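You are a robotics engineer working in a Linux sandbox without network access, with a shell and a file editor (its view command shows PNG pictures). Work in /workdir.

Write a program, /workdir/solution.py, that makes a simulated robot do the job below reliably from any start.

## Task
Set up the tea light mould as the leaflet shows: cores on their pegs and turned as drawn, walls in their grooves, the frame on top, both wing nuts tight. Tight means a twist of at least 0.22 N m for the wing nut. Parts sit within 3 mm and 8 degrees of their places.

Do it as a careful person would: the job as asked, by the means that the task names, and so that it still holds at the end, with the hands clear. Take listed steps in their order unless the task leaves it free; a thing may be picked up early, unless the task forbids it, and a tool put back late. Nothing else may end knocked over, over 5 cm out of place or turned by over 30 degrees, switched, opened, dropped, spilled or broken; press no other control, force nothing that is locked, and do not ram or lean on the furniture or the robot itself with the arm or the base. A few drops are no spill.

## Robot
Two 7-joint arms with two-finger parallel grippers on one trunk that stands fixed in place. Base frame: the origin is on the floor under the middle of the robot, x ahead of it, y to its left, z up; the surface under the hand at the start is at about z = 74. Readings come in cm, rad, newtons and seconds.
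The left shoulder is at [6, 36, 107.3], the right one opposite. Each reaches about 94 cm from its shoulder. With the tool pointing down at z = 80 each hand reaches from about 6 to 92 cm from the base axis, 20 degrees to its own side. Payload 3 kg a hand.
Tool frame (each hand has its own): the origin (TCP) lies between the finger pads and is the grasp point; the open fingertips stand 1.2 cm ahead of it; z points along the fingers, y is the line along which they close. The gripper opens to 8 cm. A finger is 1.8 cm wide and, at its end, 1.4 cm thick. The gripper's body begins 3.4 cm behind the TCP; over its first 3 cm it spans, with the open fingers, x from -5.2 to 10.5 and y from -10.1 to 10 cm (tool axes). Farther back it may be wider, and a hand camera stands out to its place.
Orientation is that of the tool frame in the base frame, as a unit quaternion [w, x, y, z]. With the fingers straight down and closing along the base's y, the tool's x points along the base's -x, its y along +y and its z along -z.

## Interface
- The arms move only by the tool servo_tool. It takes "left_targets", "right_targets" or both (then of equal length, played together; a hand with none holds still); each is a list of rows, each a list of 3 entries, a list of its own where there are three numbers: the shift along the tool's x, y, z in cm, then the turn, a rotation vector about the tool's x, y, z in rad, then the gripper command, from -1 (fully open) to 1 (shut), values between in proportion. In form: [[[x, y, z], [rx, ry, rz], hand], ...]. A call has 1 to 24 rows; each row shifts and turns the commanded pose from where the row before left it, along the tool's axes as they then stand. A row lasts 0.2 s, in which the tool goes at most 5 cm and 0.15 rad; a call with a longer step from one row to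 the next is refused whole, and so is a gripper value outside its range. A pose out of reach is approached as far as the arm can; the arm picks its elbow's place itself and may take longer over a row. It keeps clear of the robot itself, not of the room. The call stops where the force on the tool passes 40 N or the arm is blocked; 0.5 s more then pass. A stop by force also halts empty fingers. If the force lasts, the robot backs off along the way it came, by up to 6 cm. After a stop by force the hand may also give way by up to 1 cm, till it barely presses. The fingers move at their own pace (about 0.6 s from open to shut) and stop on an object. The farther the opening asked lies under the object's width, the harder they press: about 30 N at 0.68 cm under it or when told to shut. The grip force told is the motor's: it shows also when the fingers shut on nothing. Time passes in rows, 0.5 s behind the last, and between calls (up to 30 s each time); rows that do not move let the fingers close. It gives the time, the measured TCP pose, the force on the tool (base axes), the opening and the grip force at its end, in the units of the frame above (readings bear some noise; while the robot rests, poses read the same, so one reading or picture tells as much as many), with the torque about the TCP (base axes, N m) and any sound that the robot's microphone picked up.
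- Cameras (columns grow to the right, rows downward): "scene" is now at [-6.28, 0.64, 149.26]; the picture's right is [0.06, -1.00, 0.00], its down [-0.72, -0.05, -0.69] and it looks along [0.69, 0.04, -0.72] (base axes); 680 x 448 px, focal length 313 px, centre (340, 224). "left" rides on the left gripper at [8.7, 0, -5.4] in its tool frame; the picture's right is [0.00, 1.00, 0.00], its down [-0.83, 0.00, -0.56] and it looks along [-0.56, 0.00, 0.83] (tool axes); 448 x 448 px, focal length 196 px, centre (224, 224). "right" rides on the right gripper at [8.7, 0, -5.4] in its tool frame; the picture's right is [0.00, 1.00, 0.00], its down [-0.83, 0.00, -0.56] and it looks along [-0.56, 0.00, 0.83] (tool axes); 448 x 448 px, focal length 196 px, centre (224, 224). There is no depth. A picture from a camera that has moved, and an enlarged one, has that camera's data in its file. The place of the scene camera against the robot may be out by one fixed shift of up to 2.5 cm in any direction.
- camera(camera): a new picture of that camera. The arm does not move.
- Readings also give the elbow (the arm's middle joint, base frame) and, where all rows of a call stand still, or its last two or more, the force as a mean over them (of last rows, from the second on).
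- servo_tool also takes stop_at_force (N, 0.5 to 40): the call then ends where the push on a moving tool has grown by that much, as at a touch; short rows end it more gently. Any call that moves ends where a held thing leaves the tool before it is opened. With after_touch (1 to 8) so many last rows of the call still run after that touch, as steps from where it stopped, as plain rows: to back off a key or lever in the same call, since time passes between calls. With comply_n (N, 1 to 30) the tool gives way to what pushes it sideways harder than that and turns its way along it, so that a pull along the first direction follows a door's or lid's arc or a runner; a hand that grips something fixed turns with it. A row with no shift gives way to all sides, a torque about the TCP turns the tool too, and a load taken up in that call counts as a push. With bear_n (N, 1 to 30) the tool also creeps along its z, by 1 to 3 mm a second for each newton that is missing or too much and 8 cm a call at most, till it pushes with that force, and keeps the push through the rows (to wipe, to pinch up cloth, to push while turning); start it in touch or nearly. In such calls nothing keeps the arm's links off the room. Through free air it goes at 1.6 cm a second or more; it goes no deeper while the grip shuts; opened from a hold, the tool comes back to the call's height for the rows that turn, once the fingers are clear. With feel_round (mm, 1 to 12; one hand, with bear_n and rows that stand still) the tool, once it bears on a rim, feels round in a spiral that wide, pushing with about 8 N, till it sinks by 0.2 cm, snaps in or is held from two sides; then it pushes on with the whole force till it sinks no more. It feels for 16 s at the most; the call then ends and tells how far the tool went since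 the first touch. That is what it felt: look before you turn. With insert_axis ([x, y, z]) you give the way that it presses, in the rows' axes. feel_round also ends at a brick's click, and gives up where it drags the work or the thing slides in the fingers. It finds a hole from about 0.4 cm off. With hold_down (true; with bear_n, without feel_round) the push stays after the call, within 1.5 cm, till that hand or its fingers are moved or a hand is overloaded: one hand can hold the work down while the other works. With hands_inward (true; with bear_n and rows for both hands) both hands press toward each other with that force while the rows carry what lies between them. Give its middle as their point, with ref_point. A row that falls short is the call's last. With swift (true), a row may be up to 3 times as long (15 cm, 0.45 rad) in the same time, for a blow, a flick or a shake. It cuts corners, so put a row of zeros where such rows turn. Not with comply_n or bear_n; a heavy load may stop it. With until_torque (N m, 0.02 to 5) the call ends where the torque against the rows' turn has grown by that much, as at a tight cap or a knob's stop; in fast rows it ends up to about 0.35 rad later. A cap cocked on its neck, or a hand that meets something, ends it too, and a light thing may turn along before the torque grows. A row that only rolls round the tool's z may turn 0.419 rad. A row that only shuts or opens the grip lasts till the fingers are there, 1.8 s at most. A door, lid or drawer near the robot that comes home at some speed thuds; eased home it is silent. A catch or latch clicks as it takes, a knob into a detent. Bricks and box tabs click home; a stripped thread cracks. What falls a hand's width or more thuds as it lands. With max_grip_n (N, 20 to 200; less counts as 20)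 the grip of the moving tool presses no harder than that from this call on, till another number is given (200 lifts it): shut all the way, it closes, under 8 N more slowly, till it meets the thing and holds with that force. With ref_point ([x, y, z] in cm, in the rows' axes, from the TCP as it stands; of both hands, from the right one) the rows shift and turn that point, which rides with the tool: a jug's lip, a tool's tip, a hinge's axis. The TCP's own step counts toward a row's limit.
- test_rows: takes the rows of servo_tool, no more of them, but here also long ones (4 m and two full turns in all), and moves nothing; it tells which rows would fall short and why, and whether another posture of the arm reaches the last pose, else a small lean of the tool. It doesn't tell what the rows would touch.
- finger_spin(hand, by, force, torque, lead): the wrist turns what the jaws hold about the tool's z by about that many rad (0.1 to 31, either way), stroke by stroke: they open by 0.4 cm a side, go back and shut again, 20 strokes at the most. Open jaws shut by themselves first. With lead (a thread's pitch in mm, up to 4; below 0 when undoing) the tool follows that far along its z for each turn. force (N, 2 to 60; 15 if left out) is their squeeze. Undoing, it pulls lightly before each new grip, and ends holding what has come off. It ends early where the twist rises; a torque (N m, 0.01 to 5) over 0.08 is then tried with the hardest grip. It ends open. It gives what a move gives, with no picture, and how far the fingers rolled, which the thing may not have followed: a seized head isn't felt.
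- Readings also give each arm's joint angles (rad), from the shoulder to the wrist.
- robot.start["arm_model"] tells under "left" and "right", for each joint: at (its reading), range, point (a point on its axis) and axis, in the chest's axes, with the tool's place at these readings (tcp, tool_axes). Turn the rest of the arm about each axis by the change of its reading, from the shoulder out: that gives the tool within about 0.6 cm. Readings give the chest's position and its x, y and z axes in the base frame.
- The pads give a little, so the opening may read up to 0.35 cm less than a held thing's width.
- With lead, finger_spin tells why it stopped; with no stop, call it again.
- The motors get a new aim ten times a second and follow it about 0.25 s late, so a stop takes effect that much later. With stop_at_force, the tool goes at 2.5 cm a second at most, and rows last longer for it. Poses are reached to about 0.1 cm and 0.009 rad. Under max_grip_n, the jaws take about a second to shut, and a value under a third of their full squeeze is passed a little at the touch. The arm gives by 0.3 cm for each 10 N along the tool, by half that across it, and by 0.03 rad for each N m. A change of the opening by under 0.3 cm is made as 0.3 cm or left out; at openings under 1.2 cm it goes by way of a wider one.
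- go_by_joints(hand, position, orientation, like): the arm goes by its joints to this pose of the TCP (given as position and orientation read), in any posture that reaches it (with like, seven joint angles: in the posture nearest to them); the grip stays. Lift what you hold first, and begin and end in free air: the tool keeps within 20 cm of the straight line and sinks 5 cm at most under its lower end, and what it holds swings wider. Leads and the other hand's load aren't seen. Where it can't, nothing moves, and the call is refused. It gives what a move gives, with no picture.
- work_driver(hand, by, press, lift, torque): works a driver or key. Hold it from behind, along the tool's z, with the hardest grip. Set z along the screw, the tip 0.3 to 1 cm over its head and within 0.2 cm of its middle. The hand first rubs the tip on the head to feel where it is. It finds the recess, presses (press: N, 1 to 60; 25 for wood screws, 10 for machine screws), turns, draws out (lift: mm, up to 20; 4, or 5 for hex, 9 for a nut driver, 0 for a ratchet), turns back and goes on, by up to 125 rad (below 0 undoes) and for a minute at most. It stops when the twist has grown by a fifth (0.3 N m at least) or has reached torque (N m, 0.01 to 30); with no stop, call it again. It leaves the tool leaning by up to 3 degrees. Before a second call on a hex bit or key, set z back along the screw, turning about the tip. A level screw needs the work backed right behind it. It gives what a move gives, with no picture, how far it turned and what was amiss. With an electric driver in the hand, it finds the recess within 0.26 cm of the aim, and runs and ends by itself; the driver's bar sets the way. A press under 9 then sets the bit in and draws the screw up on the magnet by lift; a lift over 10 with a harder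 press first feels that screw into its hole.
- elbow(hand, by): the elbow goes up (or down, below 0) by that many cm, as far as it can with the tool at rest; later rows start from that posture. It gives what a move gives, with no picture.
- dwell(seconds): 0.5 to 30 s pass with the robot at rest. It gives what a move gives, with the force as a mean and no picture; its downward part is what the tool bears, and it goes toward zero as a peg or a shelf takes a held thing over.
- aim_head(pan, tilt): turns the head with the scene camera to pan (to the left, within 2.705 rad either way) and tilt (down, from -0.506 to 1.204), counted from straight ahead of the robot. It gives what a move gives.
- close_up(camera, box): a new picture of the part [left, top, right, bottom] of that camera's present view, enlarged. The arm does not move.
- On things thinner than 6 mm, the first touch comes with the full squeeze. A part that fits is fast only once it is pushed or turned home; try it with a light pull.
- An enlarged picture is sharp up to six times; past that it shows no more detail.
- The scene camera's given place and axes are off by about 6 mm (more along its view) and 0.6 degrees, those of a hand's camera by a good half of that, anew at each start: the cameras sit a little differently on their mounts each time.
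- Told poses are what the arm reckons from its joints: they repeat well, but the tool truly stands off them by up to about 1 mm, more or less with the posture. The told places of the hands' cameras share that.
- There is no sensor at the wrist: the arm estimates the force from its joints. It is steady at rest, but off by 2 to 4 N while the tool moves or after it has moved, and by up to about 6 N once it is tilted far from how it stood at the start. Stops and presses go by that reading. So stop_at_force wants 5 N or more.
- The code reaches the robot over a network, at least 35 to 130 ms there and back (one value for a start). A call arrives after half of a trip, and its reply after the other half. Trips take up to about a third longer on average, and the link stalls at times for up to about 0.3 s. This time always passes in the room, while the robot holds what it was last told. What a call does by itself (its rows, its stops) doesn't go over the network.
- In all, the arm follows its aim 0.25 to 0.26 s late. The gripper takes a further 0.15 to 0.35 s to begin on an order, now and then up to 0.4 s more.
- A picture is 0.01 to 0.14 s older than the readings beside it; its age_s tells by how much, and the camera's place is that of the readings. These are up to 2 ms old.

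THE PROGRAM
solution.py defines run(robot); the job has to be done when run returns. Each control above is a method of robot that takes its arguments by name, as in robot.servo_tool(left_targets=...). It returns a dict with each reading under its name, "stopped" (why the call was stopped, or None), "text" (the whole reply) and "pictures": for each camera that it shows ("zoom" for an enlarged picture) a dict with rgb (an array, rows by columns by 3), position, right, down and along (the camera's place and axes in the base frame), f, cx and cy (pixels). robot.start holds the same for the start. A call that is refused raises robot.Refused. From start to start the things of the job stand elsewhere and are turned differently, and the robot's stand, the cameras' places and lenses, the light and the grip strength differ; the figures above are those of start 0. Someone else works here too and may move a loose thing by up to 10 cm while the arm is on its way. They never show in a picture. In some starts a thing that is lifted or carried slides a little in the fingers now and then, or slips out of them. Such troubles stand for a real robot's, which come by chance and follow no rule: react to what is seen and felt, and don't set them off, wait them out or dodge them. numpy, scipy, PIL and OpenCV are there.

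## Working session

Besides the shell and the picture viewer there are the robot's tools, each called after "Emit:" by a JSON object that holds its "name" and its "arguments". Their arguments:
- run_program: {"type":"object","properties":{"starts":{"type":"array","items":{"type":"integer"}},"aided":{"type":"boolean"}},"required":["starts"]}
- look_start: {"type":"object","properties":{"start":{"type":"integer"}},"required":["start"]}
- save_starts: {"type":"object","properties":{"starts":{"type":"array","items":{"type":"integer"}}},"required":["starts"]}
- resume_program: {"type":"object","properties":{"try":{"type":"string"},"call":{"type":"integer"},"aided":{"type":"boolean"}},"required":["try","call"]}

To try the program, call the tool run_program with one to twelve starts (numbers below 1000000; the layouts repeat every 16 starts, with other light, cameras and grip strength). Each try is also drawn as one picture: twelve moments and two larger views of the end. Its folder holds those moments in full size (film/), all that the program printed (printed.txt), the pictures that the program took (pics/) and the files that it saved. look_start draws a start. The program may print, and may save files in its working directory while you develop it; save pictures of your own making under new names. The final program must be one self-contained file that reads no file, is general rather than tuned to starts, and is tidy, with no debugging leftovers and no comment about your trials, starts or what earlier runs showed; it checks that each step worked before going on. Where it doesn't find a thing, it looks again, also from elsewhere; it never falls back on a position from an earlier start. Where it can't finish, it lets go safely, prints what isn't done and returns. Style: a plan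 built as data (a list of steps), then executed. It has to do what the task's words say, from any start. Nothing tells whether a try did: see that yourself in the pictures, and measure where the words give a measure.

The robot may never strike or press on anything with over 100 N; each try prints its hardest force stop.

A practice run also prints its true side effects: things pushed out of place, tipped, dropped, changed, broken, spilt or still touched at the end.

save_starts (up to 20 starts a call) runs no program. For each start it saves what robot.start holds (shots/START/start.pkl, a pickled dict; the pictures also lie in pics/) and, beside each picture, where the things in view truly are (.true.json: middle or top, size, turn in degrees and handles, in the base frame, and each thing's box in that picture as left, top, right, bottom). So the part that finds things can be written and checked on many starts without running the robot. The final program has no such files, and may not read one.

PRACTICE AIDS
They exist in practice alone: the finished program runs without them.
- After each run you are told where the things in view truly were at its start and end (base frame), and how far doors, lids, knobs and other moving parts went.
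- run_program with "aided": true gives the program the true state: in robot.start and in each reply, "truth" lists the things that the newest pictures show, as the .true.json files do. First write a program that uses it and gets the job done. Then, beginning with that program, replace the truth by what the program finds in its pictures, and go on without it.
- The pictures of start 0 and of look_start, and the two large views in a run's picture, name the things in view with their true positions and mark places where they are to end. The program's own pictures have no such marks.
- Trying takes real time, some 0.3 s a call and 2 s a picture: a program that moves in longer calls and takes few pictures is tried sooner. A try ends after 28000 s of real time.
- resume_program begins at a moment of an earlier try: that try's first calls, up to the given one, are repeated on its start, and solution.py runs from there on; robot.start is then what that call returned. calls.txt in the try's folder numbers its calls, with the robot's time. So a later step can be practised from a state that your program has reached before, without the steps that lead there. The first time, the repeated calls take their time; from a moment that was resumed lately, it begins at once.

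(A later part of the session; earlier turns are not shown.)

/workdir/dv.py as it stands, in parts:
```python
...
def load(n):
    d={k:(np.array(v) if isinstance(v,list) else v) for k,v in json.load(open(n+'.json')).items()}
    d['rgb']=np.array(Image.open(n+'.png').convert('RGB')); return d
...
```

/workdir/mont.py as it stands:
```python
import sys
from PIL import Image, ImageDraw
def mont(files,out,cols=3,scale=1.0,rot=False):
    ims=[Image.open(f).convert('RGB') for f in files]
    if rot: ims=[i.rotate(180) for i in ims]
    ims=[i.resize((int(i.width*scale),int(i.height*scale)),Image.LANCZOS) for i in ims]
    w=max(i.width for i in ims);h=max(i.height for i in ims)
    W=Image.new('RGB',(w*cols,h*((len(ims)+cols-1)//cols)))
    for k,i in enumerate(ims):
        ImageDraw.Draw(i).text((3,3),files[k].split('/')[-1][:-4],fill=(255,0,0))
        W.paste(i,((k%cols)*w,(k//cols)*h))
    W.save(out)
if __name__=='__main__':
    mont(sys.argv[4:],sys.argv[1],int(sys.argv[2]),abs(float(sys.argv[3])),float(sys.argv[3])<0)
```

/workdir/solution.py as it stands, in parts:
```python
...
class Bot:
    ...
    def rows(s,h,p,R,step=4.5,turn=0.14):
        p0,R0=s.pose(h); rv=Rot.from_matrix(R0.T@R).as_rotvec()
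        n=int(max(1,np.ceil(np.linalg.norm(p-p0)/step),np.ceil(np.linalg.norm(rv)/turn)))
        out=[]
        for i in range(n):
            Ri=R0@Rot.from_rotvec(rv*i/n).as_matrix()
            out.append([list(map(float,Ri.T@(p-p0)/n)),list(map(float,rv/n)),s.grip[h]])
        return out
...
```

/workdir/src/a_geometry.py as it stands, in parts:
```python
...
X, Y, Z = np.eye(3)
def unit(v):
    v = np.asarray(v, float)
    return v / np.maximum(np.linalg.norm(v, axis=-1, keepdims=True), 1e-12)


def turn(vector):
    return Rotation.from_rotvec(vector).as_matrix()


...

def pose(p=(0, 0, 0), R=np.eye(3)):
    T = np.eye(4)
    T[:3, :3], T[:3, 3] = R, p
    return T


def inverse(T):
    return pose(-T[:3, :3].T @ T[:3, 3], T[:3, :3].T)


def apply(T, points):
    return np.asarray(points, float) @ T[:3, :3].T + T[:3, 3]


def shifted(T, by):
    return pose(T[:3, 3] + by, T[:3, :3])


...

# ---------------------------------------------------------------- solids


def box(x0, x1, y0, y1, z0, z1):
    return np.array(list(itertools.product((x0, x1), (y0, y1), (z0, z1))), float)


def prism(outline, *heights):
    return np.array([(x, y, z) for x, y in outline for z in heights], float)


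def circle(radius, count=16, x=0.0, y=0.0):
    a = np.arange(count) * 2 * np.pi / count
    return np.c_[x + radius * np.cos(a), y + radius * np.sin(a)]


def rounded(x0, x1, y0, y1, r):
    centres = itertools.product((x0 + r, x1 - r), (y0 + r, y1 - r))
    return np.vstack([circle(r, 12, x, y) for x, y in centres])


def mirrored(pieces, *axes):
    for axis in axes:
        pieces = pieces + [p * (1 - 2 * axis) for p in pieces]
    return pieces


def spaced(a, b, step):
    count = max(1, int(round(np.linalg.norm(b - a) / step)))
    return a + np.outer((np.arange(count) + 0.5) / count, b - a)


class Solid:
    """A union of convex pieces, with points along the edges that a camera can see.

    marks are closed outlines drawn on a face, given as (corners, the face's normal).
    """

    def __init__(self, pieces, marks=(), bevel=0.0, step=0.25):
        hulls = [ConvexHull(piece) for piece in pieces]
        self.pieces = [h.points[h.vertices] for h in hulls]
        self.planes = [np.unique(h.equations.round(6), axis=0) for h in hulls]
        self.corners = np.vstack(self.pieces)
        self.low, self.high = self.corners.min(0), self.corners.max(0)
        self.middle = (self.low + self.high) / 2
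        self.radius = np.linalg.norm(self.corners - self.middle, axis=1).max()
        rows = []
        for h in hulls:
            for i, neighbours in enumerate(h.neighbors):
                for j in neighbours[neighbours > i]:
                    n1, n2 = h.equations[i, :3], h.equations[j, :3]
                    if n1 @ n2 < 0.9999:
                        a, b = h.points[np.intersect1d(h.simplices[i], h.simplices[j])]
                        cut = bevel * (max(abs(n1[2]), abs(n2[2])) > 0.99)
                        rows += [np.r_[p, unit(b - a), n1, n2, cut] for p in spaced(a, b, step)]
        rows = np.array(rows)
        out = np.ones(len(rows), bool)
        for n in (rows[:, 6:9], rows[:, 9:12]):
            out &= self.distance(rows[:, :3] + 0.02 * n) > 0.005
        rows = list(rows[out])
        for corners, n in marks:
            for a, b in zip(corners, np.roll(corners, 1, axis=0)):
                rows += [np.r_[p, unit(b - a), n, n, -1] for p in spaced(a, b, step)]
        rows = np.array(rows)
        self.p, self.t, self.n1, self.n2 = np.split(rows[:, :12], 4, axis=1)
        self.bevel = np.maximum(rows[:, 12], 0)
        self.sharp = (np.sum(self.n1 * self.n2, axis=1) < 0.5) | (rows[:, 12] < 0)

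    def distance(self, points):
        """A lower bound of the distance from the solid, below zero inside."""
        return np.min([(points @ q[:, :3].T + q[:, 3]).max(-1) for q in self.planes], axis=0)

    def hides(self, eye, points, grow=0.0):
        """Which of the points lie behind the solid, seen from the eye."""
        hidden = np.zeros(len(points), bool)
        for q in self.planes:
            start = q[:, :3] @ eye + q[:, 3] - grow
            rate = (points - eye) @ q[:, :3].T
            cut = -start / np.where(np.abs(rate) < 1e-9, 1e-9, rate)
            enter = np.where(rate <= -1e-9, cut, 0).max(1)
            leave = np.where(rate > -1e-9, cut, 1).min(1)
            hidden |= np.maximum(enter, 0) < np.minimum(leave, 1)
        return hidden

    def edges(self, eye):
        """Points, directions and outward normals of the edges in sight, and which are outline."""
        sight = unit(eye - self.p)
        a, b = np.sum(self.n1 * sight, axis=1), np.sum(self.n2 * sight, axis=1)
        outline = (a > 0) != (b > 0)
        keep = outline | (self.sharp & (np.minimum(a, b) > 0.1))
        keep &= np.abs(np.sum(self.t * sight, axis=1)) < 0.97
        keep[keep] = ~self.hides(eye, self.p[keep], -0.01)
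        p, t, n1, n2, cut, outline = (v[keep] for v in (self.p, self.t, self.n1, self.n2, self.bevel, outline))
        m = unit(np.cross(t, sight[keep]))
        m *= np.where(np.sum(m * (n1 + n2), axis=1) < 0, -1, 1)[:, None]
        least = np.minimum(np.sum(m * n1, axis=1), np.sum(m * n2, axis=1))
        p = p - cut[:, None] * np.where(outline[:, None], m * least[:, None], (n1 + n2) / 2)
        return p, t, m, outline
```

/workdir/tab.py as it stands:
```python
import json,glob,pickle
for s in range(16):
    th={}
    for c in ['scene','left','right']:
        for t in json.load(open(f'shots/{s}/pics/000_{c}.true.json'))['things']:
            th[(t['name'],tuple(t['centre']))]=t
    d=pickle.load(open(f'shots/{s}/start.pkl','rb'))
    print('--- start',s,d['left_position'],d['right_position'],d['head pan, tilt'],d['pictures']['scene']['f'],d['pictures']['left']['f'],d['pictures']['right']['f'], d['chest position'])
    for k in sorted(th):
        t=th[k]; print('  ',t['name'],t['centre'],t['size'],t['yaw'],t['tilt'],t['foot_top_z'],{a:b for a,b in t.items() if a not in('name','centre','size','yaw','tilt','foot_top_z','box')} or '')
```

Emit:
{"name": "run_program", "arguments": {"starts": [5], "aided": true}}

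```text
start 5: the program ran to its end; ended at 49 s after 41 calls; force stops 0; side effects: none; picture: runs/014_start5/film.png
truly, at the start (base frame, cm): mould base middle [65.6, 0.0, 78.8], turned -90.0 degrees; star core middle [77.1, -7.8, 76.1], turned -111.0 degrees; heart core middle [74.6, 8.0, 76.1], turned 1.0 degrees; hexagon core middle [69.0, -37.9, 76.1], turned 145.0 degrees; grooved wall middle [66.0, 39.1, 77.0], turned -32.0 degrees; grooved wall middle [53.7, -31.9, 77.0], turned 87.0 degrees; cross wall middle [69.1, 21.9, 76.8], turned -108.0 degrees; cross wall middle [56.1, 21.0, 76.8], turned 119.0 degrees; cross wall middle [76.0, -19.9, 76.8], turned -46.0 degrees; cross wall middle [64.3, -27.7, 76.8], turned 27.0 degrees; clamp frame middle [53.8, 0.0, 75.3], turned -90.0 degrees; wing nut middle [48.6, 22.0, 75.5], turned -52.0 degrees; wing nut middle [69.5, -28.3, 75.5], turned -117.0 degrees; work board middle [65.6, 0.0, 74.4], turned -90.0 degrees
truly, at the end (base frame, cm): mould base middle [65.6, 0.0, 78.8], turned -90.0 degrees; star core middle [77.1, -7.8, 76.1], turned -111.0 degrees; heart core middle [74.6, 8.0, 76.1], turned 1.0 degrees; hexagon core middle [69.0, -37.9, 76.1], turned 145.0 degrees; grooved wall middle [66.0, 39.1, 77.0], turned -32.0 degrees; grooved wall middle [53.7, -31.9, 77.0], turned 87.0 degrees; cross wall middle [69.1, 21.9, 76.8], turned -108.0 degrees; cross wall middle [56.1, 21.0, 76.8], turned 119.0 degrees; cross wall middle [76.0, -19.9, 76.8], turned -46.0 degrees; cross wall middle [64.3, -27.7, 76.8], turned 27.0 degrees; clamp frame middle [53.8, 0.0, 75.3], turned -90.0 degrees; wing nut middle [48.6, 22.0, 75.5], turned -52.0 degrees; wing nut middle [69.5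, -28.3, 75.5], turned -117.0 degrees; work board middle [65.6, 0.0, 74.4], turned -90.0 degrees; mould leaflet middle [102.5, -5.3, 87.3], turned -106.0 degrees
.02] [0 0 2] F [0.4, -0.3, -0.4] T -0.17 
 d [ 0.   -0.05  0.  ] err [ 0.01  0.03 -0.02] [0 0 2] F [0.3, -0.3, -0.4] T -0.15 
 d [ 0.   -0.05  0.  ] err [ 0.01  0.08 -0.02] [0 0 2] F [0.4, -0.3, -0.3] T -0.16 
 d [ 0.   -0.05  0.  ] err [ 0.03 -0.02  0.  ] [0 0 2] F [1.0, 0.2, -1.1] T -0.21 
 d [ 0.   0.  -0.3] err [-0.01  0.01 -0.02] [0 0 2] F [-0.1, -1.1, 0.0] T -0.07 
 d [ 0.   0.  -0.3] err [ 0.03 -0.01 -0.06] [0 0 2] F [0.8, 0.1, -0.1] T -0.13 
 d [ 0.   0.  -0.3] err [ 0.02 -0.02  0.01] [0 0 2] F [1.1, 0.8, 0.4] T -0.09 
yaw0.004 d [0. 0. 0.] err [ 0.02 -0.01 -0.01] [ 0  0 -2] F [1.1, 0.4, 0.6] T -0.07 
yaw0.004 d [0. 0. 0.] err [ 0.02 -0.02 -0.01] [0 0 2] F [1.1, -0.2, 1.2] T -0.04 
yaw0.004 d [0. 0. 0.] err [ 0.02 -0.01 -0.  ] [ 0  0 -2] F [1.2, -0.2, 1.2] T -0.04 
yaw-0.004 d [0. 0. 0.] err [ 0.02 -0.01 -0.01] [0 0 2] F [1.1, -0.2, 1.3] T -0.06 
yaw-0.004 d [0. 0. 0.] err [ 0.02 -0.01 -0.  ] [ 0  0 -2] F [-0.2, 0.8, -0.1] T -0.15 
yaw-0.004 d [0. 0. 0.] err [ 0.02 -0.02 -0.01] [0 0 2] F [-0.1, 0.8, 0.0] T -0.14 
 d [0. 0. 2.] err [ 0.03  0.   -0.  ] [0 0 2] F [1.1, 0.4, -0.2] T -0.1 
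guard5 d [ 0.  0. -2.] err [ 0.   -0.04 -0.03] [0 0 2] F [-0.2, 0.5, 1.2] T -0.08 
 d [0. 0. 2.] err [ 0.    0.04 -0.03] [0 0 2] F [0.6, 0.0, -1.4] T -0.08 
guard5 d [ 0.  0. -2.] err [-0.02 -0.04 -0.04] [0 0 2] F [1.7, -0.8, 0.2] T -0.04 
 d [0. 0. 2.] err [-0.04  0.02 -0.  ] [0 0 2] F [1.1, 0.0, 0.2] T -0.13 
guard6 d [ 0.  0. -2.] err [-0.03 -0.04  0.01] [0 0 2] F [2.2, -0.1, 1.0] T -0.24 
 d [0. 0. 2.] err [-0.01  0.   -0.02] [0 0 2] F [0.1, 0.0, -1.0] T -0.08 
guard8 d [ 0.  0. -2.] err [-0.05 -0.03 -0.04] [0 0 2] F [0.8, -0.4, 1.3] T -0.08 
 d [16.05 -8.    0.9 ] err [-0.05 -0.02  0.  ] [-1  1 -1] F [1.2, -0.2, 1.0] T -0.07 
 d [ 0.  0. -3.] err [0.01 0.01 0.03] [ 0  0 -1] F [1.4, -0.6, 0.7] T 0.01 
corr d [-0.01 -0.01 -0.03] err [-0.01 -0.02 -0.01] [-1  1 -3] F [0.7, 0.4, 0.1] T 0.05 
   left [-0.02 -0.03 -0.04] [-1.  1. -1.]
corr d [0.02 0.03 0.04] err [-0.03 -0.05 -0.04] [-3  3 -4] F [0.7, 0.5, 0.1] T 0.07 
   left [-0.02 -0.03 -0.03] [-1.  1. -1.]
corr d [0.02 0.03 0.03] err [-0.03  0.01  0.03] [-4  4 -6] F [0.6, -0.1, -1.0] T -0.11 
   left [0.   0.06 0.07] [-1.  1. -1.]
corr d [-0.   -0.06 -0.07] err [ 0.02 -0.01  0.04] [ 1 -1 -2] F [1.0, 0.4, -0.9] T -0.05 
   left [ 0.05 -0.02  0.01] [ 6. -5.  4.]
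 d [ 0.  0. -1.] err [ 0.   -0.07 -0.03] [ 1  1 -2] F [0.9, -0.5, 0.6] T -0.15 
 d [ 0.  0. -1.] err [-0.03  0.   -0.04] [ 1  1 -2] F [0.7, 0.4, 0.8] T -0.18
```

```bash
cd /workdir/runs/014_start5 && head -24 printed.txt | cut -c1-230
```

```text
 d [-12.38  -4.81 -17.19] err [-0.06 -0.04 -0.05] [ 0 -2  2] F [0.8, -0.3, 0.0] T -0.15 
 d [0. 0. 0.] err [-0.03 -0.01 -0.01] [0 0 2] F [1.3, 0.1, -0.2] T -0.16 
 d [0.05 0.   0.  ] err [0.03 0.   0.  ] [0 0 2] F [1.9, -0.2, -0.5] T -0.18 
 d [0.05 0.   0.  ] err [-0.03  0.   -0.01] [0 0 2] F [2.0, -0.3, -0.4] T -0.2 
 d [0.05 0.   0.  ] err [ 0.02 -0.01  0.01] [0 0 2] F [0.1, 0.0, 0.3] T -0.15 
 d [-0.05  0.    0.  ] err [-0.03  0.01 -0.01] [0 0 2] F [0.8, -0.4, 0.8] T -0.05 
 d [-0.05  0.    0.  ] err [0.03 0.01 0.  ] [0 0 2] F [0.6, -0.4, 0.8] T -0.07 
 d [-0.05  0.    0.  ] err [-0.03 -0.01  0.  ] [0 0 2] F [0.1, -0.3, 0.2] T -0.17 
 d [-0.05  0.    0.  ] err [0.03 0.   0.  ] [0 0 2] F [0.1, -0.3, 0.0] T -0.17 
 d [0.   0.05 0.  ] err [ 0.03 -0.05  0.  ] [0 0 2] F [0.1, -0.2, 0.0] T -0.18 
 d [0.   0.05 0.  ] err [ 0.01  0.03 -0.02] [0 0 2] F [0.4, -0.3, -0.5] T -0.14 
 d [0.   0.05 0.  ] err [ 0.01 -0.02 -0.02] [0 0 2] F [0.4, -0.3, -0.4] T -0.17 
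 d [ 0.   -0.05  0.  ] err [ 0.01  0.03 -0.02] [0 0 2] F [0.3, -0.3, -0.4] T -0.15 
 d [ 0.   -0.05  0.  ] err [ 0.01  0.08 -0.02] [0 0 2] F [0.4, -0.3, -0.3] T -0.16 
 d [ 0.   -0.05  0.  ] err [ 0.03 -0.02  0.  ] [0 0 2] F [1.0, 0.2, -1.1] T -0.21 
 d [ 0.   0.  -0.3] err [-0.01  0.01 -0.02] [0 0 2] F [-0.1, -1.1, 0.0] T -0.07 
 d [ 0.   0.  -0.3] err [ 0.03 -0.01 -0.06] [0 0 2] F [0.8, 0.1, -0.1] T -0.13 
 d [ 0.   0.  -0.3] err [ 0.02 -0.02  0.01] [0 0 2] F [1.1, 0.8, 0.4] T -0.09 
yaw0.004 d [0. 0. 0.] err [ 0.02 -0.01 -0.01] [ 0  0 -2] F [1.1, 0.4, 0.6] T -0.07 
yaw0.004 d [0. 0. 0.] err [ 0.02 -0.02 -0.01] [0 0 2] F [1.1, -0.2, 1.2] T -0.04 
yaw0.004 d [0. 0. 0.] err [ 0.02 -0.01 -0.  ] [ 0  0 -2] F [1.2, -0.2, 1.2] T -0.04 
yaw-0.004 d [0. 0. 0.] err [ 0.02 -0.01 -0.01] [0 0 2] F [1.1, -0.2, 1.3] T -0.06 
yaw-0.004 d [0. 0. 0.] err [ 0.02 -0.01 -0.  ] [ 0  0 -2] F [-0.2, 0.8, -0.1] T -0.15 
yaw-0.004 d [0. 0. 0.] err [ 0.02 -0.02 -0.01] [0 0 2] F [-0.1, 0.8, 0.0] T -0.14 
```

```bash
cd /workdir
python3 tab.py | grep -E "start|base|frame|leaflet|board" | cut -c1-90 | tail -36; python3 - <<'E'
import json
for s in range(16):
    T=json.load(open(f'/workdir/survey/{s}/truth.json'))
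    print(s,len(T),[(t['name'][:5],t['centre'],t['yaw']) for t in T if 'leaflet' in t['name']])
E
ls survey/3; cat survey/3/left0.json
```

```text
   clamp frame [41.1, 5.0, 75.3] [26.4, 7.4, 1.0] -93.0 0 [74.8, 75.8] 
   mould base [52.9, 4.3, 78.8] [27.0, 10.8, 8.0] -93.0 0 [74.8, 82.8] 
   work board [52.9, 4.3, 74.4] [82.0, 34.0, 0.8] -93.0 0 [74.0, 74.8] 
--- start 9 [58.26, 19.96, 106.75] [64.05, -18.92, 103.4] [0.124, 0.901] 307.3 196.1 196.1
   clamp frame [39.9, 7.4, 75.3] [26.4, 7.4, 1.0] -90.0 0 [74.8, 75.8] 
   mould base [60.4, 8.1, 78.8] [27.0, 10.8, 8.0] 63.0 0 [74.8, 82.8] 
   mould leaflet [83.8, 16.3, 87.3] [42.0, 19.3, 26.5] -92.0 0 [74.0, 100.5] 
   work board [51.7, 7.4, 74.4] [82.0, 34.0, 0.8] -90.0 0 [74.0, 74.8] 
--- start 10 [65.2, 25.35, 109.67] [54.36, -17.8, 102.51] [0.122, 0.841] 254.4 196.1 196.1
   clamp frame [43.6, 13.3, 75.3] [26.4, 7.4, 1.0] -99.0 0 [74.8, 75.8] 
   mould base [65.8, 17.2, 78.8] [27.0, 10.8, 8.0] 113.0 0 [74.8, 82.8] 
   mould leaflet [92.1, 3.7, 87.3] [42.0, 19.3, 26.5] -92.0 0 [74.0, 100.5] 
   work board [57.3, 11.3, 74.4] [82.0, 34.0, 0.8] -86.0 0 [74.0, 74.8] 
--- start 11 [61.98, 14.28, 105.59] [45.45, -31.24, 108.91] [0.058, 0.808] 321.6 196.1 196
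   clamp frame [56.4, -3.1, 75.3] [26.4, 7.4, 1.0] -88.0 0 [74.8, 75.8] 
   mould base [69.0, -0.2, 78.8] [27.0, 10.8, 8.0] -83.0 0 [74.8, 82.8] 
   work board [68.1, -2.8, 74.4] [82.0, 34.0, 0.8] -88.0 0 [74.0, 74.8] 
--- start 12 [48.83, 27.16, 107.31] [50.03, -20.7, 105.94] [0.07, 0.885] 333.6 196.1 196.1
   clamp frame [40.0, 10.1, 75.3] [26.4, 7.4, 1.0] -86.0 0 [74.8, 75.8] 
   mould base [51.8, 10.8, 78.8] [27.0, 10.8, 8.0] -86.0 0 [74.8, 82.8] 
   work board [51.8, 10.8, 74.4] [82.0, 34.0, 0.8] -86.0 0 [74.0, 74.8] 
--- start 13 [60.15, 19.85, 109.54] [41.72, -29.82, 104.68] [-0.016, 0.92] 331.3 196.1 196
   clamp frame [37.4, 5.2, 75.3] [26.4, 7.4, 1.0] -97.0 0 [74.8, 75.8] 
   mould base [53.7, -3.1, 78.8] [27.0, 10.8, 8.0] -82.0 0 [74.8, 82.8] 
   mould leaflet [86.5, 9.2, 87.3] [42.0, 19.3, 26.5] -77.0 0 [74.0, 100.5] 
   work board [50.1, 0.2, 74.4] [82.0, 34.0, 0.8] -90.0 0 [74.0, 74.8] 
--- start 14 [54.53, 16.23, 104.37] [46.2, -30.04, 99.35] [0.136, 0.932] 258.3 196.1 196.1
   clamp frame [34.8, 3.9, 75.3] [26.4, 7.4, 1.0] -91.0 0 [74.8, 75.8] 
   mould base [47.3, -9.3, 78.8] [27.0, 10.8, 8.0] 87.0 0 [74.8, 82.8] 
   mould leaflet [79.0, 15.0, 87.3] [42.0, 19.3, 26.5] -82.0 0 [74.0, 100.5] 
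   work board [46.6, 3.6, 74.4] [82.0, 34.0, 0.8] -91.0 0 [74.0, 74.8] 
--- start 15 [62.0, 14.7, 104.77] [54.89, -31.9, 108.73] [-0.066, 0.84] 278.7 196.1 196.1 
   clamp frame [49.8, 4.7, 75.3] [26.4, 7.4, 1.0] -92.0 0 [74.8, 75.8] 
   mould base [61.6, 4.3, 78.8] [27.0, 10.8, 8.0] -92.0 0 [74.8, 82.8] 
   mould leaflet [94.3, 7.9, 87.3] [42.0, 19.3, 26.5] -93.0 0 [74.0, 100.5] 
   work board [61.6, 4.3, 74.4] [82.0, 34.0, 0.8] -92.0 0 [74.0, 74.8] 
0 15 [('mould', [98.4, 10.0, 87.3], -77.0)]
1 15 [('mould', [84.7, 6.1, 87.3], -96.0)]
2 15 [('mould', [84.5, -10.5, 87.3], -85.0)]
3 15 [('mould', [91.9, 9.4, 87.3], -100.0)]
4 15 [('mould', [94.8, 18.3, 87.3], -99.0)]
5 15 [('mould', [102.5, -5.3, 87.3], -106.0)]
6 15 [('mould', [78.9, 1.9, 87.3], -90.0)]
7 15 [('mould', [91.9, 12.1, 87.3], -103.0)]
8 15 [('mould', [85.2, -9.4, 87.3], -95.0)]
9 15 [('mould', [83.8, 16.3, 87.3], -92.0)]
10 15 [('mould', [92.1, 3.7, 87.3], -92.0)]
11 15 [('mould', [102.3, 7.2, 87.3], -87.0)]
12 15 [('mould', [87.2, 18.0, 87.3], -86.0)]
13 15 [('mould', [86.5, 9.2, 87.3], -77.0)]
14 15 [('mould', [79.0, 15.0, 87.3], -82.0)]
15 15 [('mould', [94.3, 7.9, 87.3], -93.0)]
calls.txt
film
film.png
leaf.json
leaf.png
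left0.json
left0.png
left1.json
left1.png
pics
printed.txt
right0.json
right0.png
right1.json
right1.png
scene.json
scene.png
solution.py
truth.json
{"position": [52.7, 35.07, 112.06], "right": [-0.0006, 1.0, -0.001], "down": [0.9702, 0.0008, 0.2423], "along": [0.2423, -0.0009, -0.9702], "f": 196.1, "cx": 224.0, "cy": 224.0, "age_s": 0.023}
```

```bash
cd /workdir && python3 mont.py pics/a.png 3 0.9 survey/1/scene.png survey/6/scene.png survey/11/scene.png runs/009_start3/*star*under*.png runs/009_start3/*heart*under*.png runs/009_start3/*cross*heldz*.png 2>&1 | tail -1; ls runs/009_start3
```

```text
calls.txt
cross_held.json
cross_held.png
cross_heldz.json
cross_heldz.png
cross_pose.json
cross_under.json
cross_under.png
film
film.png
heart_held.json
heart_held.png
heart_heldz.json
heart_heldz.png
heart_pose.json
heart_under.json
heart_under.png
hex_held.json
hex_held.png
hex_heldz.json
hex_heldz.png
hex_pose.json
hex_under.json
hex_under.png
pics
printed.txt
solution.py
star_held.json
star_held.png
star_heldz.json
star_heldz.png
star_pose.json
star_under.json
star_under.png
wall_held.json
wall_held.png
wall_heldz.json
wall_heldz.png
wall_pose.json
wall_under.json
wall_under.png
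```

View /workdir/pics/a.png

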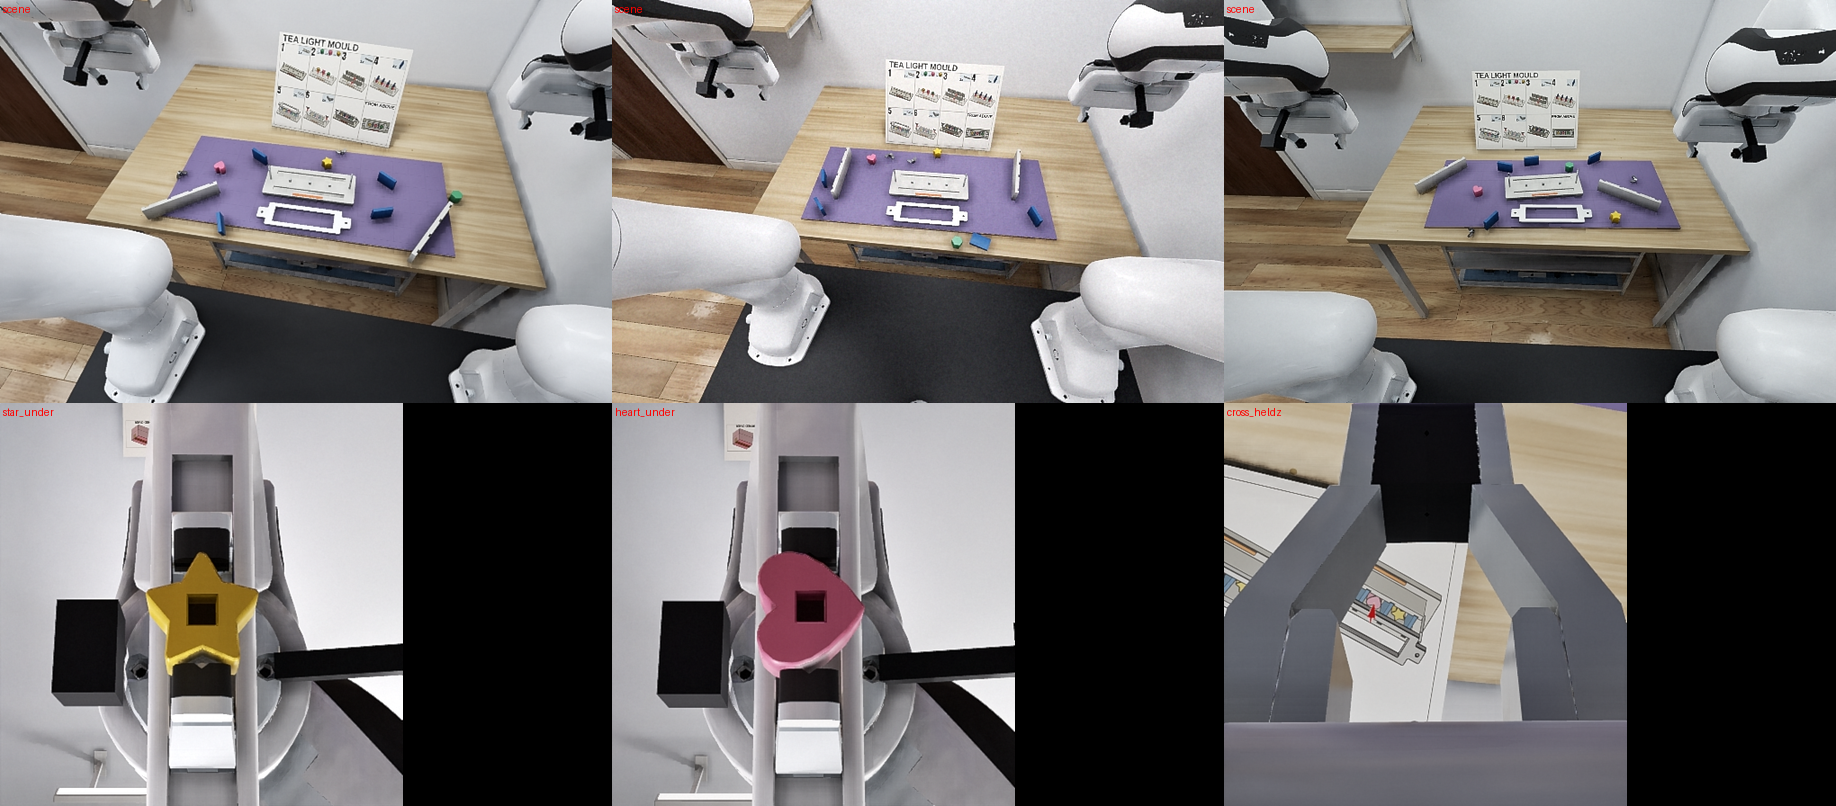

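```bash
cd /workdir && python3 - <<'E'
s=open('src/a_geometry.py').read()
s=s.replace('''def pose(p=(0, 0, 0), R=np.eye(3)):
    T = np.eye(4)
    T[:3, :3], T[:3, 3] = R, p
    return T
''','''def pose(p=(0, 0, 0), R=np.eye(3)):
    """A 4 x 4 pose, or a stack of them."""
    T = np.zeros(np.broadcast_shapes(np.shape(p)[:-1], np.shape(R)[:-2]) + (4, 4))
    T[..., :3, :3], T[..., :3, 3], T[..., 3, 3] = R, p, 1
    return T
''').replace('''    return pose(-T[:3, :3].T @ T[:3, 3], T[:3, :3].T)
''','''    R = np.swapaxes(T[..., :3, :3], -1, -2)
    return pose(-(R @ T[..., :3, 3:])[..., 0], R)
''').replace('''    return np.asarray(points, float) @ T[:3, :3].T + T[:3, 3]
''','''    moved = np.atleast_2d(points) @ np.swapaxes(T[..., :3, :3], -1, -2) + T[..., None, :3, 3]
    return moved if np.ndim(points) > 1 else moved[..., 0, :]
''').replace('''    return pose(T[:3, 3] + by, T[:3, :3])
''','''    return pose(T[..., :3, 3] + by, T[..., :3, :3])


def backed(T, by):
    """T drawn back along its own z."""
    return shifted(T, -by * T[..., :3, 2])
''').replace('''# ---------------------------------------------------------------- solids
''','''def swing(a, b):
    """The least turn that takes direction a into direction b."""
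    return Rotation.align_vectors([b], [a])[0].as_matrix()


def distinct(rotations, symmetries, angle):
    """Indices of those rotations that differ by the angle from all before, up to the symmetries."""
    keep, left = [], np.ones(len(rotations), bool)
    for i, R in enumerate(rotations):
        if left[i]:
            keep.append(i)
            trace = np.einsum("nij,sij->ns", rotations, R @ symmetries).max(1)
            left &= trace < 1 + 2 * np.cos(angle)
    return keep


# ---------------------------------------------------------------- solids
''').replace('''class Solid:
''','''def thinned(points, cell):
    """One point out of each cell of a grid, the first that lies in it."""
    return points[np.unique(np.floor(points / cell), axis=0, return_index=True)[1]]


class Solid:
''').replace('''        self.sharp = (np.sum(self.n1 * self.n2, axis=1) < 0.5) | (rows[:, 12] < 0)
''','''        self.marked = rows[:, 12] < 0
        self.sharp = (np.sum(self.n1 * self.n2, axis=1) < 0.5) | self.marked
        faces = [spaced(p, c, 4 * step) for h in hulls for a, b, c in h.points[h.simplices]
                 for p in spaced(a, b, 4 * step)]
        skin = np.vstack([thinned(np.vstack([self.corners, self.p]), 1.5 * step),
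                          thinned(np.vstack(faces), 4 * step)])
        self.skin = skin[self.distance(skin) > -0.01]
''').replace('''    def hides(self''','''    def room(self, poses, points, most=3.0):
        """How far the solid stays from the points at each of the poses, up to a limit."""
        room = np.full(len(poses), most)
        if len(poses):
            middles = apply(poses, self.middle)
            low, high = middles.min(0) - self.radius - most, middles.max(0) + self.radius + most
            points = points[np.all((points > low) & (points < high), axis=1)].astype(np.float32)
        for first in range(0, len(poses), 100):
            local = apply(inverse(poses[first:first + 100]).astype(np.float32), points)
            near = np.ones(local.shape[:2], bool)
            for k in range(3):
                near &= (local[..., k] > self.low[k] - most) & (local[..., k] < self.high[k] + most)
            np.minimum.at(room, first + np.nonzero(near)[0], self.distance(local[near]))
        return room

    def hides(self''').replace('''        """Points, directions and outward normals of the edges in sight, and which are outline."""''','''        """The edges in sight: points, outward normals, and which are outline and which marks."""''').replace('''        p, t, n1, n2, cut, outline = (v[keep] for v in (self.p, self.t, self.n1, self.n2, self.bevel, outline))
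''','''        p, t, n1, n2, cut = (v[keep] for v in (self.p, self.t, self.n1, self.n2, self.bevel))
        outline = outline[keep]
''').replace("        return p, t, m, outline\n","        return p, m, outline, self.marked[keep]\n")
open('src/a_geometry.py','w').write(s)
E
cat > src/b_parts.py <<'E'
# ---------------------------------------------------------------- the hand (tool axes)

FINGER = Solid([
    box(-0.9, 0.9, 0, 1.42, -0.7, 1.2),
    np.vstack([box(-0.9, 0.9, 0, 1.42, -0.8, -0.7), box(-1.05, 1.05, 1.0, 2.5, -2.6, -2.5)]),
    box(-1.05, 1.05, 1.0, 2.5, -3.6, -2.5),
], step=0.3)
PALM = Solid([
    box(-2, 2, -10.1, 10.1, -10.7, -3.45),
    box(-5.25, -2, -1.3, 1.3, -8.3, -4.55),
    np.array([(x, y, z) for x, z in ((10.7, -7), (9.2, -5.05), (7, -6.55), (8.95, -8.35))
              for y in (-1.3, 1.3)]),
    box(2, 9, -0.8, 0.8, -10, -7.3),
    prism(circle(4.6, 8), -16, -10),
    prism(circle(3, 8, 4.3, 4.3), -14.6, -10.5),
], step=0.8)
PAD_SIDE, PAD_BACK, PAD_TIP = 0.9, -0.7, 1.05
FULL_GAP = 8.0
DOWN = turn(np.pi * Y)


def finger_poses(tool, gap):
    half = np.multiply.outer(np.asarray(gap) / 2, Y)
    return [tool @ pose(half), tool @ pose(-half, turn(np.pi * Z))]


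# ---------------------------------------------------------------- the parts

TABLE_TOP, BOARD_TOP = 74.0, 74.8
STUD_X, STUD_TOP = 11.9, 8.0
PITCH = 0.1


def grasps(axis, centre, width, patch, depths, slides=(0,), cost=0.0):
    """(tool pose, width, cost) for each way to close along the axis on two opposite patches.

    patch holds their half sizes, along the part's z and across it.
    """
    axis, centre = np.asarray(axis, float), np.asarray(centre, float)
    up = Z if abs(axis[2]) < 0.5 else Y
    across = np.cross(axis, up)
    spots = np.array([centre + a * patch[0] * up + b * patch[1] * across
                      for a in np.linspace(-1, 1, 21) for b in np.linspace(-1, 1, 21)])
    found = []
    for angle in np.radians(np.arange(0, 360, 15)):
        back = np.cos(angle) * up + np.sin(angle) * across
        rim = min(patch[0] / (abs(np.cos(angle)) + 1e-6), patch[1] / (abs(np.sin(angle)) + 1e-6))
        R = np.c_[np.cross(back, axis), axis, -back]
        for depth, slide in itertools.product(depths, sorted({*slides, *np.negative(slides)})):
            tool = pose(centre + (rim - depth) * back + slide * R[:, 0], R)
            x, _, z = apply(inverse(tool), spots).T
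            hold = np.minimum(PAD_SIDE - np.abs(x), np.minimum(PAD_TIP - z, z - PAD_BACK)).max()
            if hold > 0.3:
                price = cost + 3 * (0.9 - hold) + 0.4 * (max(depths) - depth) + 0.3 * abs(slide)
                found += [(tool, width, price), (tool @ pose(R=turn(np.pi * Z)), width, price)]
    return found


class Kind:
    """A sort of thing: its shape and colour, how it may lie and how it may be held.

    alike are the turns about its pivot that leave its outline as it is, and fits those of them
    that also leave it fit for its place.
    """

    def __init__(self, name, colour, solid, holds=(), alike=(), fits=(), pivot=None, movable=True):
        self.name, self.colour, self.solid = name, colour, solid
        self.pivot = solid.middle if pivot is None else np.asarray(pivot, float)
        self.alike, self.fits = self.group(alike), self.group(fits)
        self.variants = self.alike[distinct(self.alike[:, :3, :3], self.fits[:, :3, :3], 0.1)]
        self.rests = self.stable_rests() if movable else [np.eye(3)]
        if holds:
            self.grasps, self.widths, self.costs = (np.array(v) for v in zip(*holds))

    def group(self, generators):
        members = np.eye(3)[None]
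        for vector in generators:
            count = round(2 * np.pi / np.linalg.norm(vector))
            members = np.concatenate([turn(k * vector) @ members for k in range(count)])
        return pose(self.pivot, members) @ pose(-self.pivot)

    def stable_rests(self):
        """The turns with which it stays lying on a level top, upright first."""
        solid = self.solid
        inner = np.random.default_rng(0).uniform(solid.low, solid.high, (20000, 3))
        weight = inner[solid.distance(inner) < 0].mean(0)
        faces = np.unique(ConvexHull(solid.corners).equations.round(4), axis=0)
        depth = -(faces[:, :3] @ weight + faces[:, 3])
        ups = []
        for i in np.argsort(faces[:, 2]):
            leans = unit(faces[i, :3] + 0.08 * np.pad(circle(1, 8), ((0, 0), (0, 1)))
                         @ swing(Z, faces[i, :3]).T)
            under = np.argmax(leans @ faces[:, :3].T / depth, axis=1)
            new = all((self.alike[:, :3, :3] @ up @ -faces[i, :3]).max() < 0.99 for up in ups)
            if new and np.all(faces[under, :3] @ faces[i, :3] > 0.999):
                ups.append(-unit(faces[i, :3]))
        return [swing(up, Z) for up in ups]

    def lying(self, rotations, x, y, floor):
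        """Poses with these turns, the pivot over x, y and the lowest point on the floor."""
        poses = pose(R=rotations) @ pose(-self.pivot)
        lift = floor - apply(poses, self.solid.corners)[..., 2].min(-1)
        return shifted(poses, np.stack(np.broadcast_arrays(x, y, lift), -1))


def base_kind():
    plate = rounded(-13.5, 13.5, -5.4, 5.4, 0.6)
    end = np.vstack([plate[plate[:, 0] > 0], [(10.585, 5.4), (10.585, -5.4)]])
    stud = np.vstack([prism(circle(0.3, 16, STUD_X), 1.4, STUD_TOP - 0.18),
                      prism(circle(0.21, 16, STUD_X), STUD_TOP)])
    peg = np.vstack([box(-0.4, 0.4, -0.4, 0.4, 1.4, 2.3), box(-0.35, 0.35, -0.35, 0.35, 1.5, 2.5)])
    pieces = [prism(plate, 0, 1), box(-12.5, 12.5, -2.435, 2.435, 0.9, 1.5)]
    pieces += mirrored([box(-12.5, 12.5, 3.766, 5.4, 0.1, 1.5)], Y)
    pieces += mirrored([prism(end, 0.1, 1.5), stud], X) + [peg + x * X for x in (-6, 0, 6)]
    stripe = prism([(-4.5, -4.3), (4.5, -4.3), (4.5, -5.12), (-4.5, -5.12)], 1.5)
    solid = Solid(pieces, [(stripe, Z)], bevel=0.05)
    return Kind("mould base", "grey", solid, alike=[np.pi * Z], movable=False)


def core_kind(name, colour, pieces, bites, alike, fits):
    """bites are (direction in degrees, cost) of the lines along which the jaws may close."""
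    socket = prism([(-0.44, -0.44), (0.44, -0.44), (0.44, 0.44), (-0.44, 0.44)], 0)
    solid = Solid([prism(p, 0, 2.7) for p in pieces], [(socket, -Z)], bevel=0.06, step=0.15)
    holds = []
    for degrees, cost in bites:
        R = turn(np.radians(degrees) * Z)
        along, across, _ = (solid.corners @ R).T
        ends = [across[along > along.max() - 0.03], across[along < along.min() + 0.03]]
        middle = (max(e.min() for e in ends) + min(e.max() for e in ends)) / 2
        centre = R @ [(along.max() + along.min()) / 2, middle, 1.35]
        patch = (1.35, max(0.05, min(np.ptp(e) for e in ends) / 2))
        holds += grasps(R[:, 0], centre, np.ptp(along), patch, (-0.45, 0, 0.6, 1.1), (0, 0.4), cost)
    return Kind(name, colour, solid, holds, alike + [np.pi * Y], fits, pivot=(0, 0, 1.35))


def star_kind():
    ray = np.array([(0.07, 1.726), (0.595, 0.82), (0.3, -0.3)])
    ray = np.vstack(mirrored([ray], X[:2]))
    pieces = [ray @ turn(0.4 * np.pi * k * Z)[:2, :2] for k in range(5)]
    bites = [(90 + 72 * k, 0) for k in range(5)] + [(72 * k, 2.5) for k in range(5)]
    return core_kind("star core", "yellow", pieces, bites, [0.4 * np.pi * Z], [])


def heart_kind():
    lobe = np.array([(0.03, -1.58), (0.69, -1.08), (1.18, -0.56), (1.5, -0.06), (1.62, 0.29),
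                     (1.66, 0.5), (1.62, 0.96), (1.56, 1.11), (1.3, 1.43), (0.93, 1.58),
                     (0.71, 1.58), (0.52, 1.52), (0.19, 1.3), (-0.01, 1.06), (-0.03, -1.58)])
    bites = [(0, 0), (90, 0.5), (45, 2.5), (135, 2.5)]
    return core_kind("heart core", "pink", mirrored([lobe], X[:2]), bites, [], [])


def hexagon_kind():
    bites = [(30 + 60 * k, 0) for k in range(3)] + [(60 * k, 2.5) for k in range(3)]
    return core_kind("hexagon core", "green", [circle(1.69, 6)], bites, [np.pi / 3 * Z], [np.pi * Z])


def wall_kind():
    cuts = [-10.5] + [x + side for x in (-9, -3, 3, 9) for side in (-0.56, 0.56)] + [10.5]
    pieces = [box(-10.5, 10.5, -0.575, 0.175, 0, 4.5), box(-10.5, 10.5, -0.575, 0.575, 0, 0.5)]
    pieces += [box(a, b, -0.575, 0.575, 0, 4.5) for a, b in zip(cuts[::2], cuts[1::2])]
    holds = grasps(Y, (0, 0, 2.25), 1.15, (2.25, 2), (-0.3, 0.05, 0.8), (0, 1.2))
    holds += grasps(Z, (0, 0, 2.25), 4.5, (0.575, 2), (-0.2, 0.3), cost=1)
    for x in (-6, 6):
        holds += grasps(Y, (x, 0, 2.25), 1.15, (2.25, 2), (-0.3, 0.05, 0.8), cost=3)
        holds += grasps(Z, (x, 0, 2.25), 4.5, (0.575, 2), (-0.2, 0.3), cost=3)
    return Kind("grooved wall", "grey", Solid(pieces, bevel=0.04), holds, [np.pi * Z, np.pi * X])


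def cross_kind():
    solid = Solid([box(-0.47, 0.47, -2.85, 2.85, 0, 4)], bevel=0.06, step=0.15)
    holds = grasps(X, (0, 0, 2), 0.94, (2, 2.85), (-0.45, -0.15, 0.6), (0, 0.8, 1.4))
    holds += grasps(Y, (0, 0, 2), 5.7, (2, 0.47), (-0.6, -0.3, 0.1, 0.6), (0, 0.5), cost=1)
    flips = [np.pi * Z, np.pi * X]
    return Kind("cross wall", "blue", solid, holds, flips, flips)


def frame_kind():
    end = rounded(0, 10.45, -3.67, 3.67, 0.3)
    end = np.vstack([end[end[:, 0] > 1], [(8.5, 3.67), (8.5, -3.67)]])
    pieces = mirrored([box(-10, 10, 2.5, 3.67, 0, 1)], Y)
    pieces += mirrored([prism(end, 0, 1), prism(rounded(8.7, 13.17, -1.65, 1.65, 0.3), 0, 1)], X)
    holes = [(prism(circle(0.43, 12, x), z), n) for x in (-STUD_X, STUD_X) for z, n in ((0, -Z), (1, Z))]
    holds = []
    for x, side in itertools.product((0, -3, 3, -6, 6), (0, -1, 1)):
        width, cost = (1.17, 1.0) if side else (7.34, 0.0)
        holds += grasps(Y, (x, 3.085 * side, 0.5), width, (0.5, 1), (-0.3,), cost=cost + 0.4 * abs(x))
    flips = [np.pi * Z, np.pi * X]
    return Kind("clamp frame", "grey", Solid(pieces, holes, bevel=0.05), holds, flips, flips)


def nut_kind():
    wing = [(0.7, 0.22), (1.2, 0.4), (1.89, 1.29), (1.83, 1.88), (1.4, 2.05), (0.92, 1.78), (0.58, 1)]
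    wing = np.array([(x, y, z) for x, z in wing for y in (-0.18, 0.18)])
    hub = prism(circle(0.755, 24), 0, 1) @ turn(np.pi / 24 * Z)
    bore = [(prism(circle(0.34, 16), z), n) for z, n in ((0, -Z), (1, Z))]
    solid = Solid([hub] + mirrored([wing], X), bore, bevel=0.04, step=0.1)
    holds = grasps(X, (0, 0, 1.55), 3.72, (0.25, 0.18), (-0.7, -0.45, -0.2, 0.1), (0, 0.3, 0.55))
    for roll in (-0.3, 0.3):
        holds += grasps(turn(roll * Z) @ X, (0, 0, 1.55), 3.6, (0.25, 0.05), (-0.45, -0.25), cost=5)
    return Kind("wing nut", "grey", solid, holds, [np.pi * Z], [np.pi * Z])


BASE, WALL, CROSS, FRAME, NUT = base_kind(), wall_kind(), cross_kind(), frame_kind(), nut_kind()
STAR, HEART, HEXAGON = star_kind(), heart_kind(), hexagon_kind()
BOARD = Kind("work board", "purple", Solid([box(-41, 41, -17, 17, 0, 0.8)], step=1.0),
             alike=[np.pi * Z], fits=[np.pi * Z], movable=False)
LEAFLET = Kind("leaflet", "grey", Solid([np.vstack([box(-21, 21, -9.65, 9.65, 0, 0.01),
                                                    box(-21, 21, -0.1, 0.1, 26.4, 26.5)])], step=0.6),
               alike=[np.pi * Z], fits=[np.pi * Z], movable=False)
E
cat > build.py <<'E'
import glob,sys
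parts=[open(f).read().strip('\n') for f in sorted(glob.glob('/workdir/src/[a-y]_*.py'))]
src='\n\n\n'.join(parts)+'\n'
if __name__=='__main__':
    extra=''.join('\n\n'+open(a).read() for a in sys.argv[1:])
    open('/workdir/solution.py','w').write(src+extra)
    compile(src+extra,'solution.py','exec'); print(len(src.splitlines()),'lines')
else:
    open('/workdir/_sol.py','w').write(src)
E
python3 - <<'E'
import time; t=time.time()
import build
from _sol import *
print(time.time()-t)
for k in (BASE,WALL,CROSS,FRAME,NUT,STAR,HEART,HEXAGON,BOARD,LEAFLET):
    print(k.name,len(k.solid.p),len(k.solid.skin),len(k.alike),len(k.fits),len(k.variants),len(getattr(k,'grasps',[])),[np.round(R[2],2).tolist() for R in k.rests], np.unique(getattr(k,'widths',[0])).round(2))
print(len(FINGER.skin),len(PALM.skin))
E
```

```text
1.0587270259857178
mould base 2272 1505 2 1 2 0 [[0.0, 0.0, 1.0]] [0]
grooved wall 942 542 4 1 4 1000 [[0.0, 0.0, 1.0], [0.0, 1.0, 0.0]] [1.15 4.5 ]
cross wall 284 324 4 4 1 1248 [[0.0, 0.0, 1.0], [1.0, 0.0, 0.0], [0.0, 1.0, 0.0]] [0.94 5.7 ]
clamp frame 1120 922 4 4 1 720 [[0.0, 0.0, 1.0], [0.0, 1.0, 0.0]] [1.17 7.34]
wing nut 536 374 2 2 1 1152 [[0.0, 0.0, 1.0], [0.26, 0.97, 0.0], [0.0, 1.0, 0.0], [0.26, -0.97, 0.0], [-0.0, -0.88, -0.48], [0.0, 0.0, -1.0]] [3.6  3.72]
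star core 354 293 10 1 10 4720 [[0.0, 0.0, 1.0], [0.95, 0.31, 0.0]] [3.16 3.16 3.33 3.33]
heart core 672 517 2 1 2 1856 [[0.0, 0.0, 1.0], [0.73, 0.69, -0.0], [-0.0, -1.0, 0.0]] [3.16 3.18 3.32]
hexagon core 264 290 12 2 6 3120 [[0.0, 0.0, 1.0], [0.87, 0.5, -0.0]] [2.93 2.93 2.93 3.38]
work board 468 375 2 2 1 0 [[0.0, 0.0, 1.0]] [0]
leaflet 678 1041 2 2 1 0 [[0.0, 0.0, 1.0]] [0]
108 337
```

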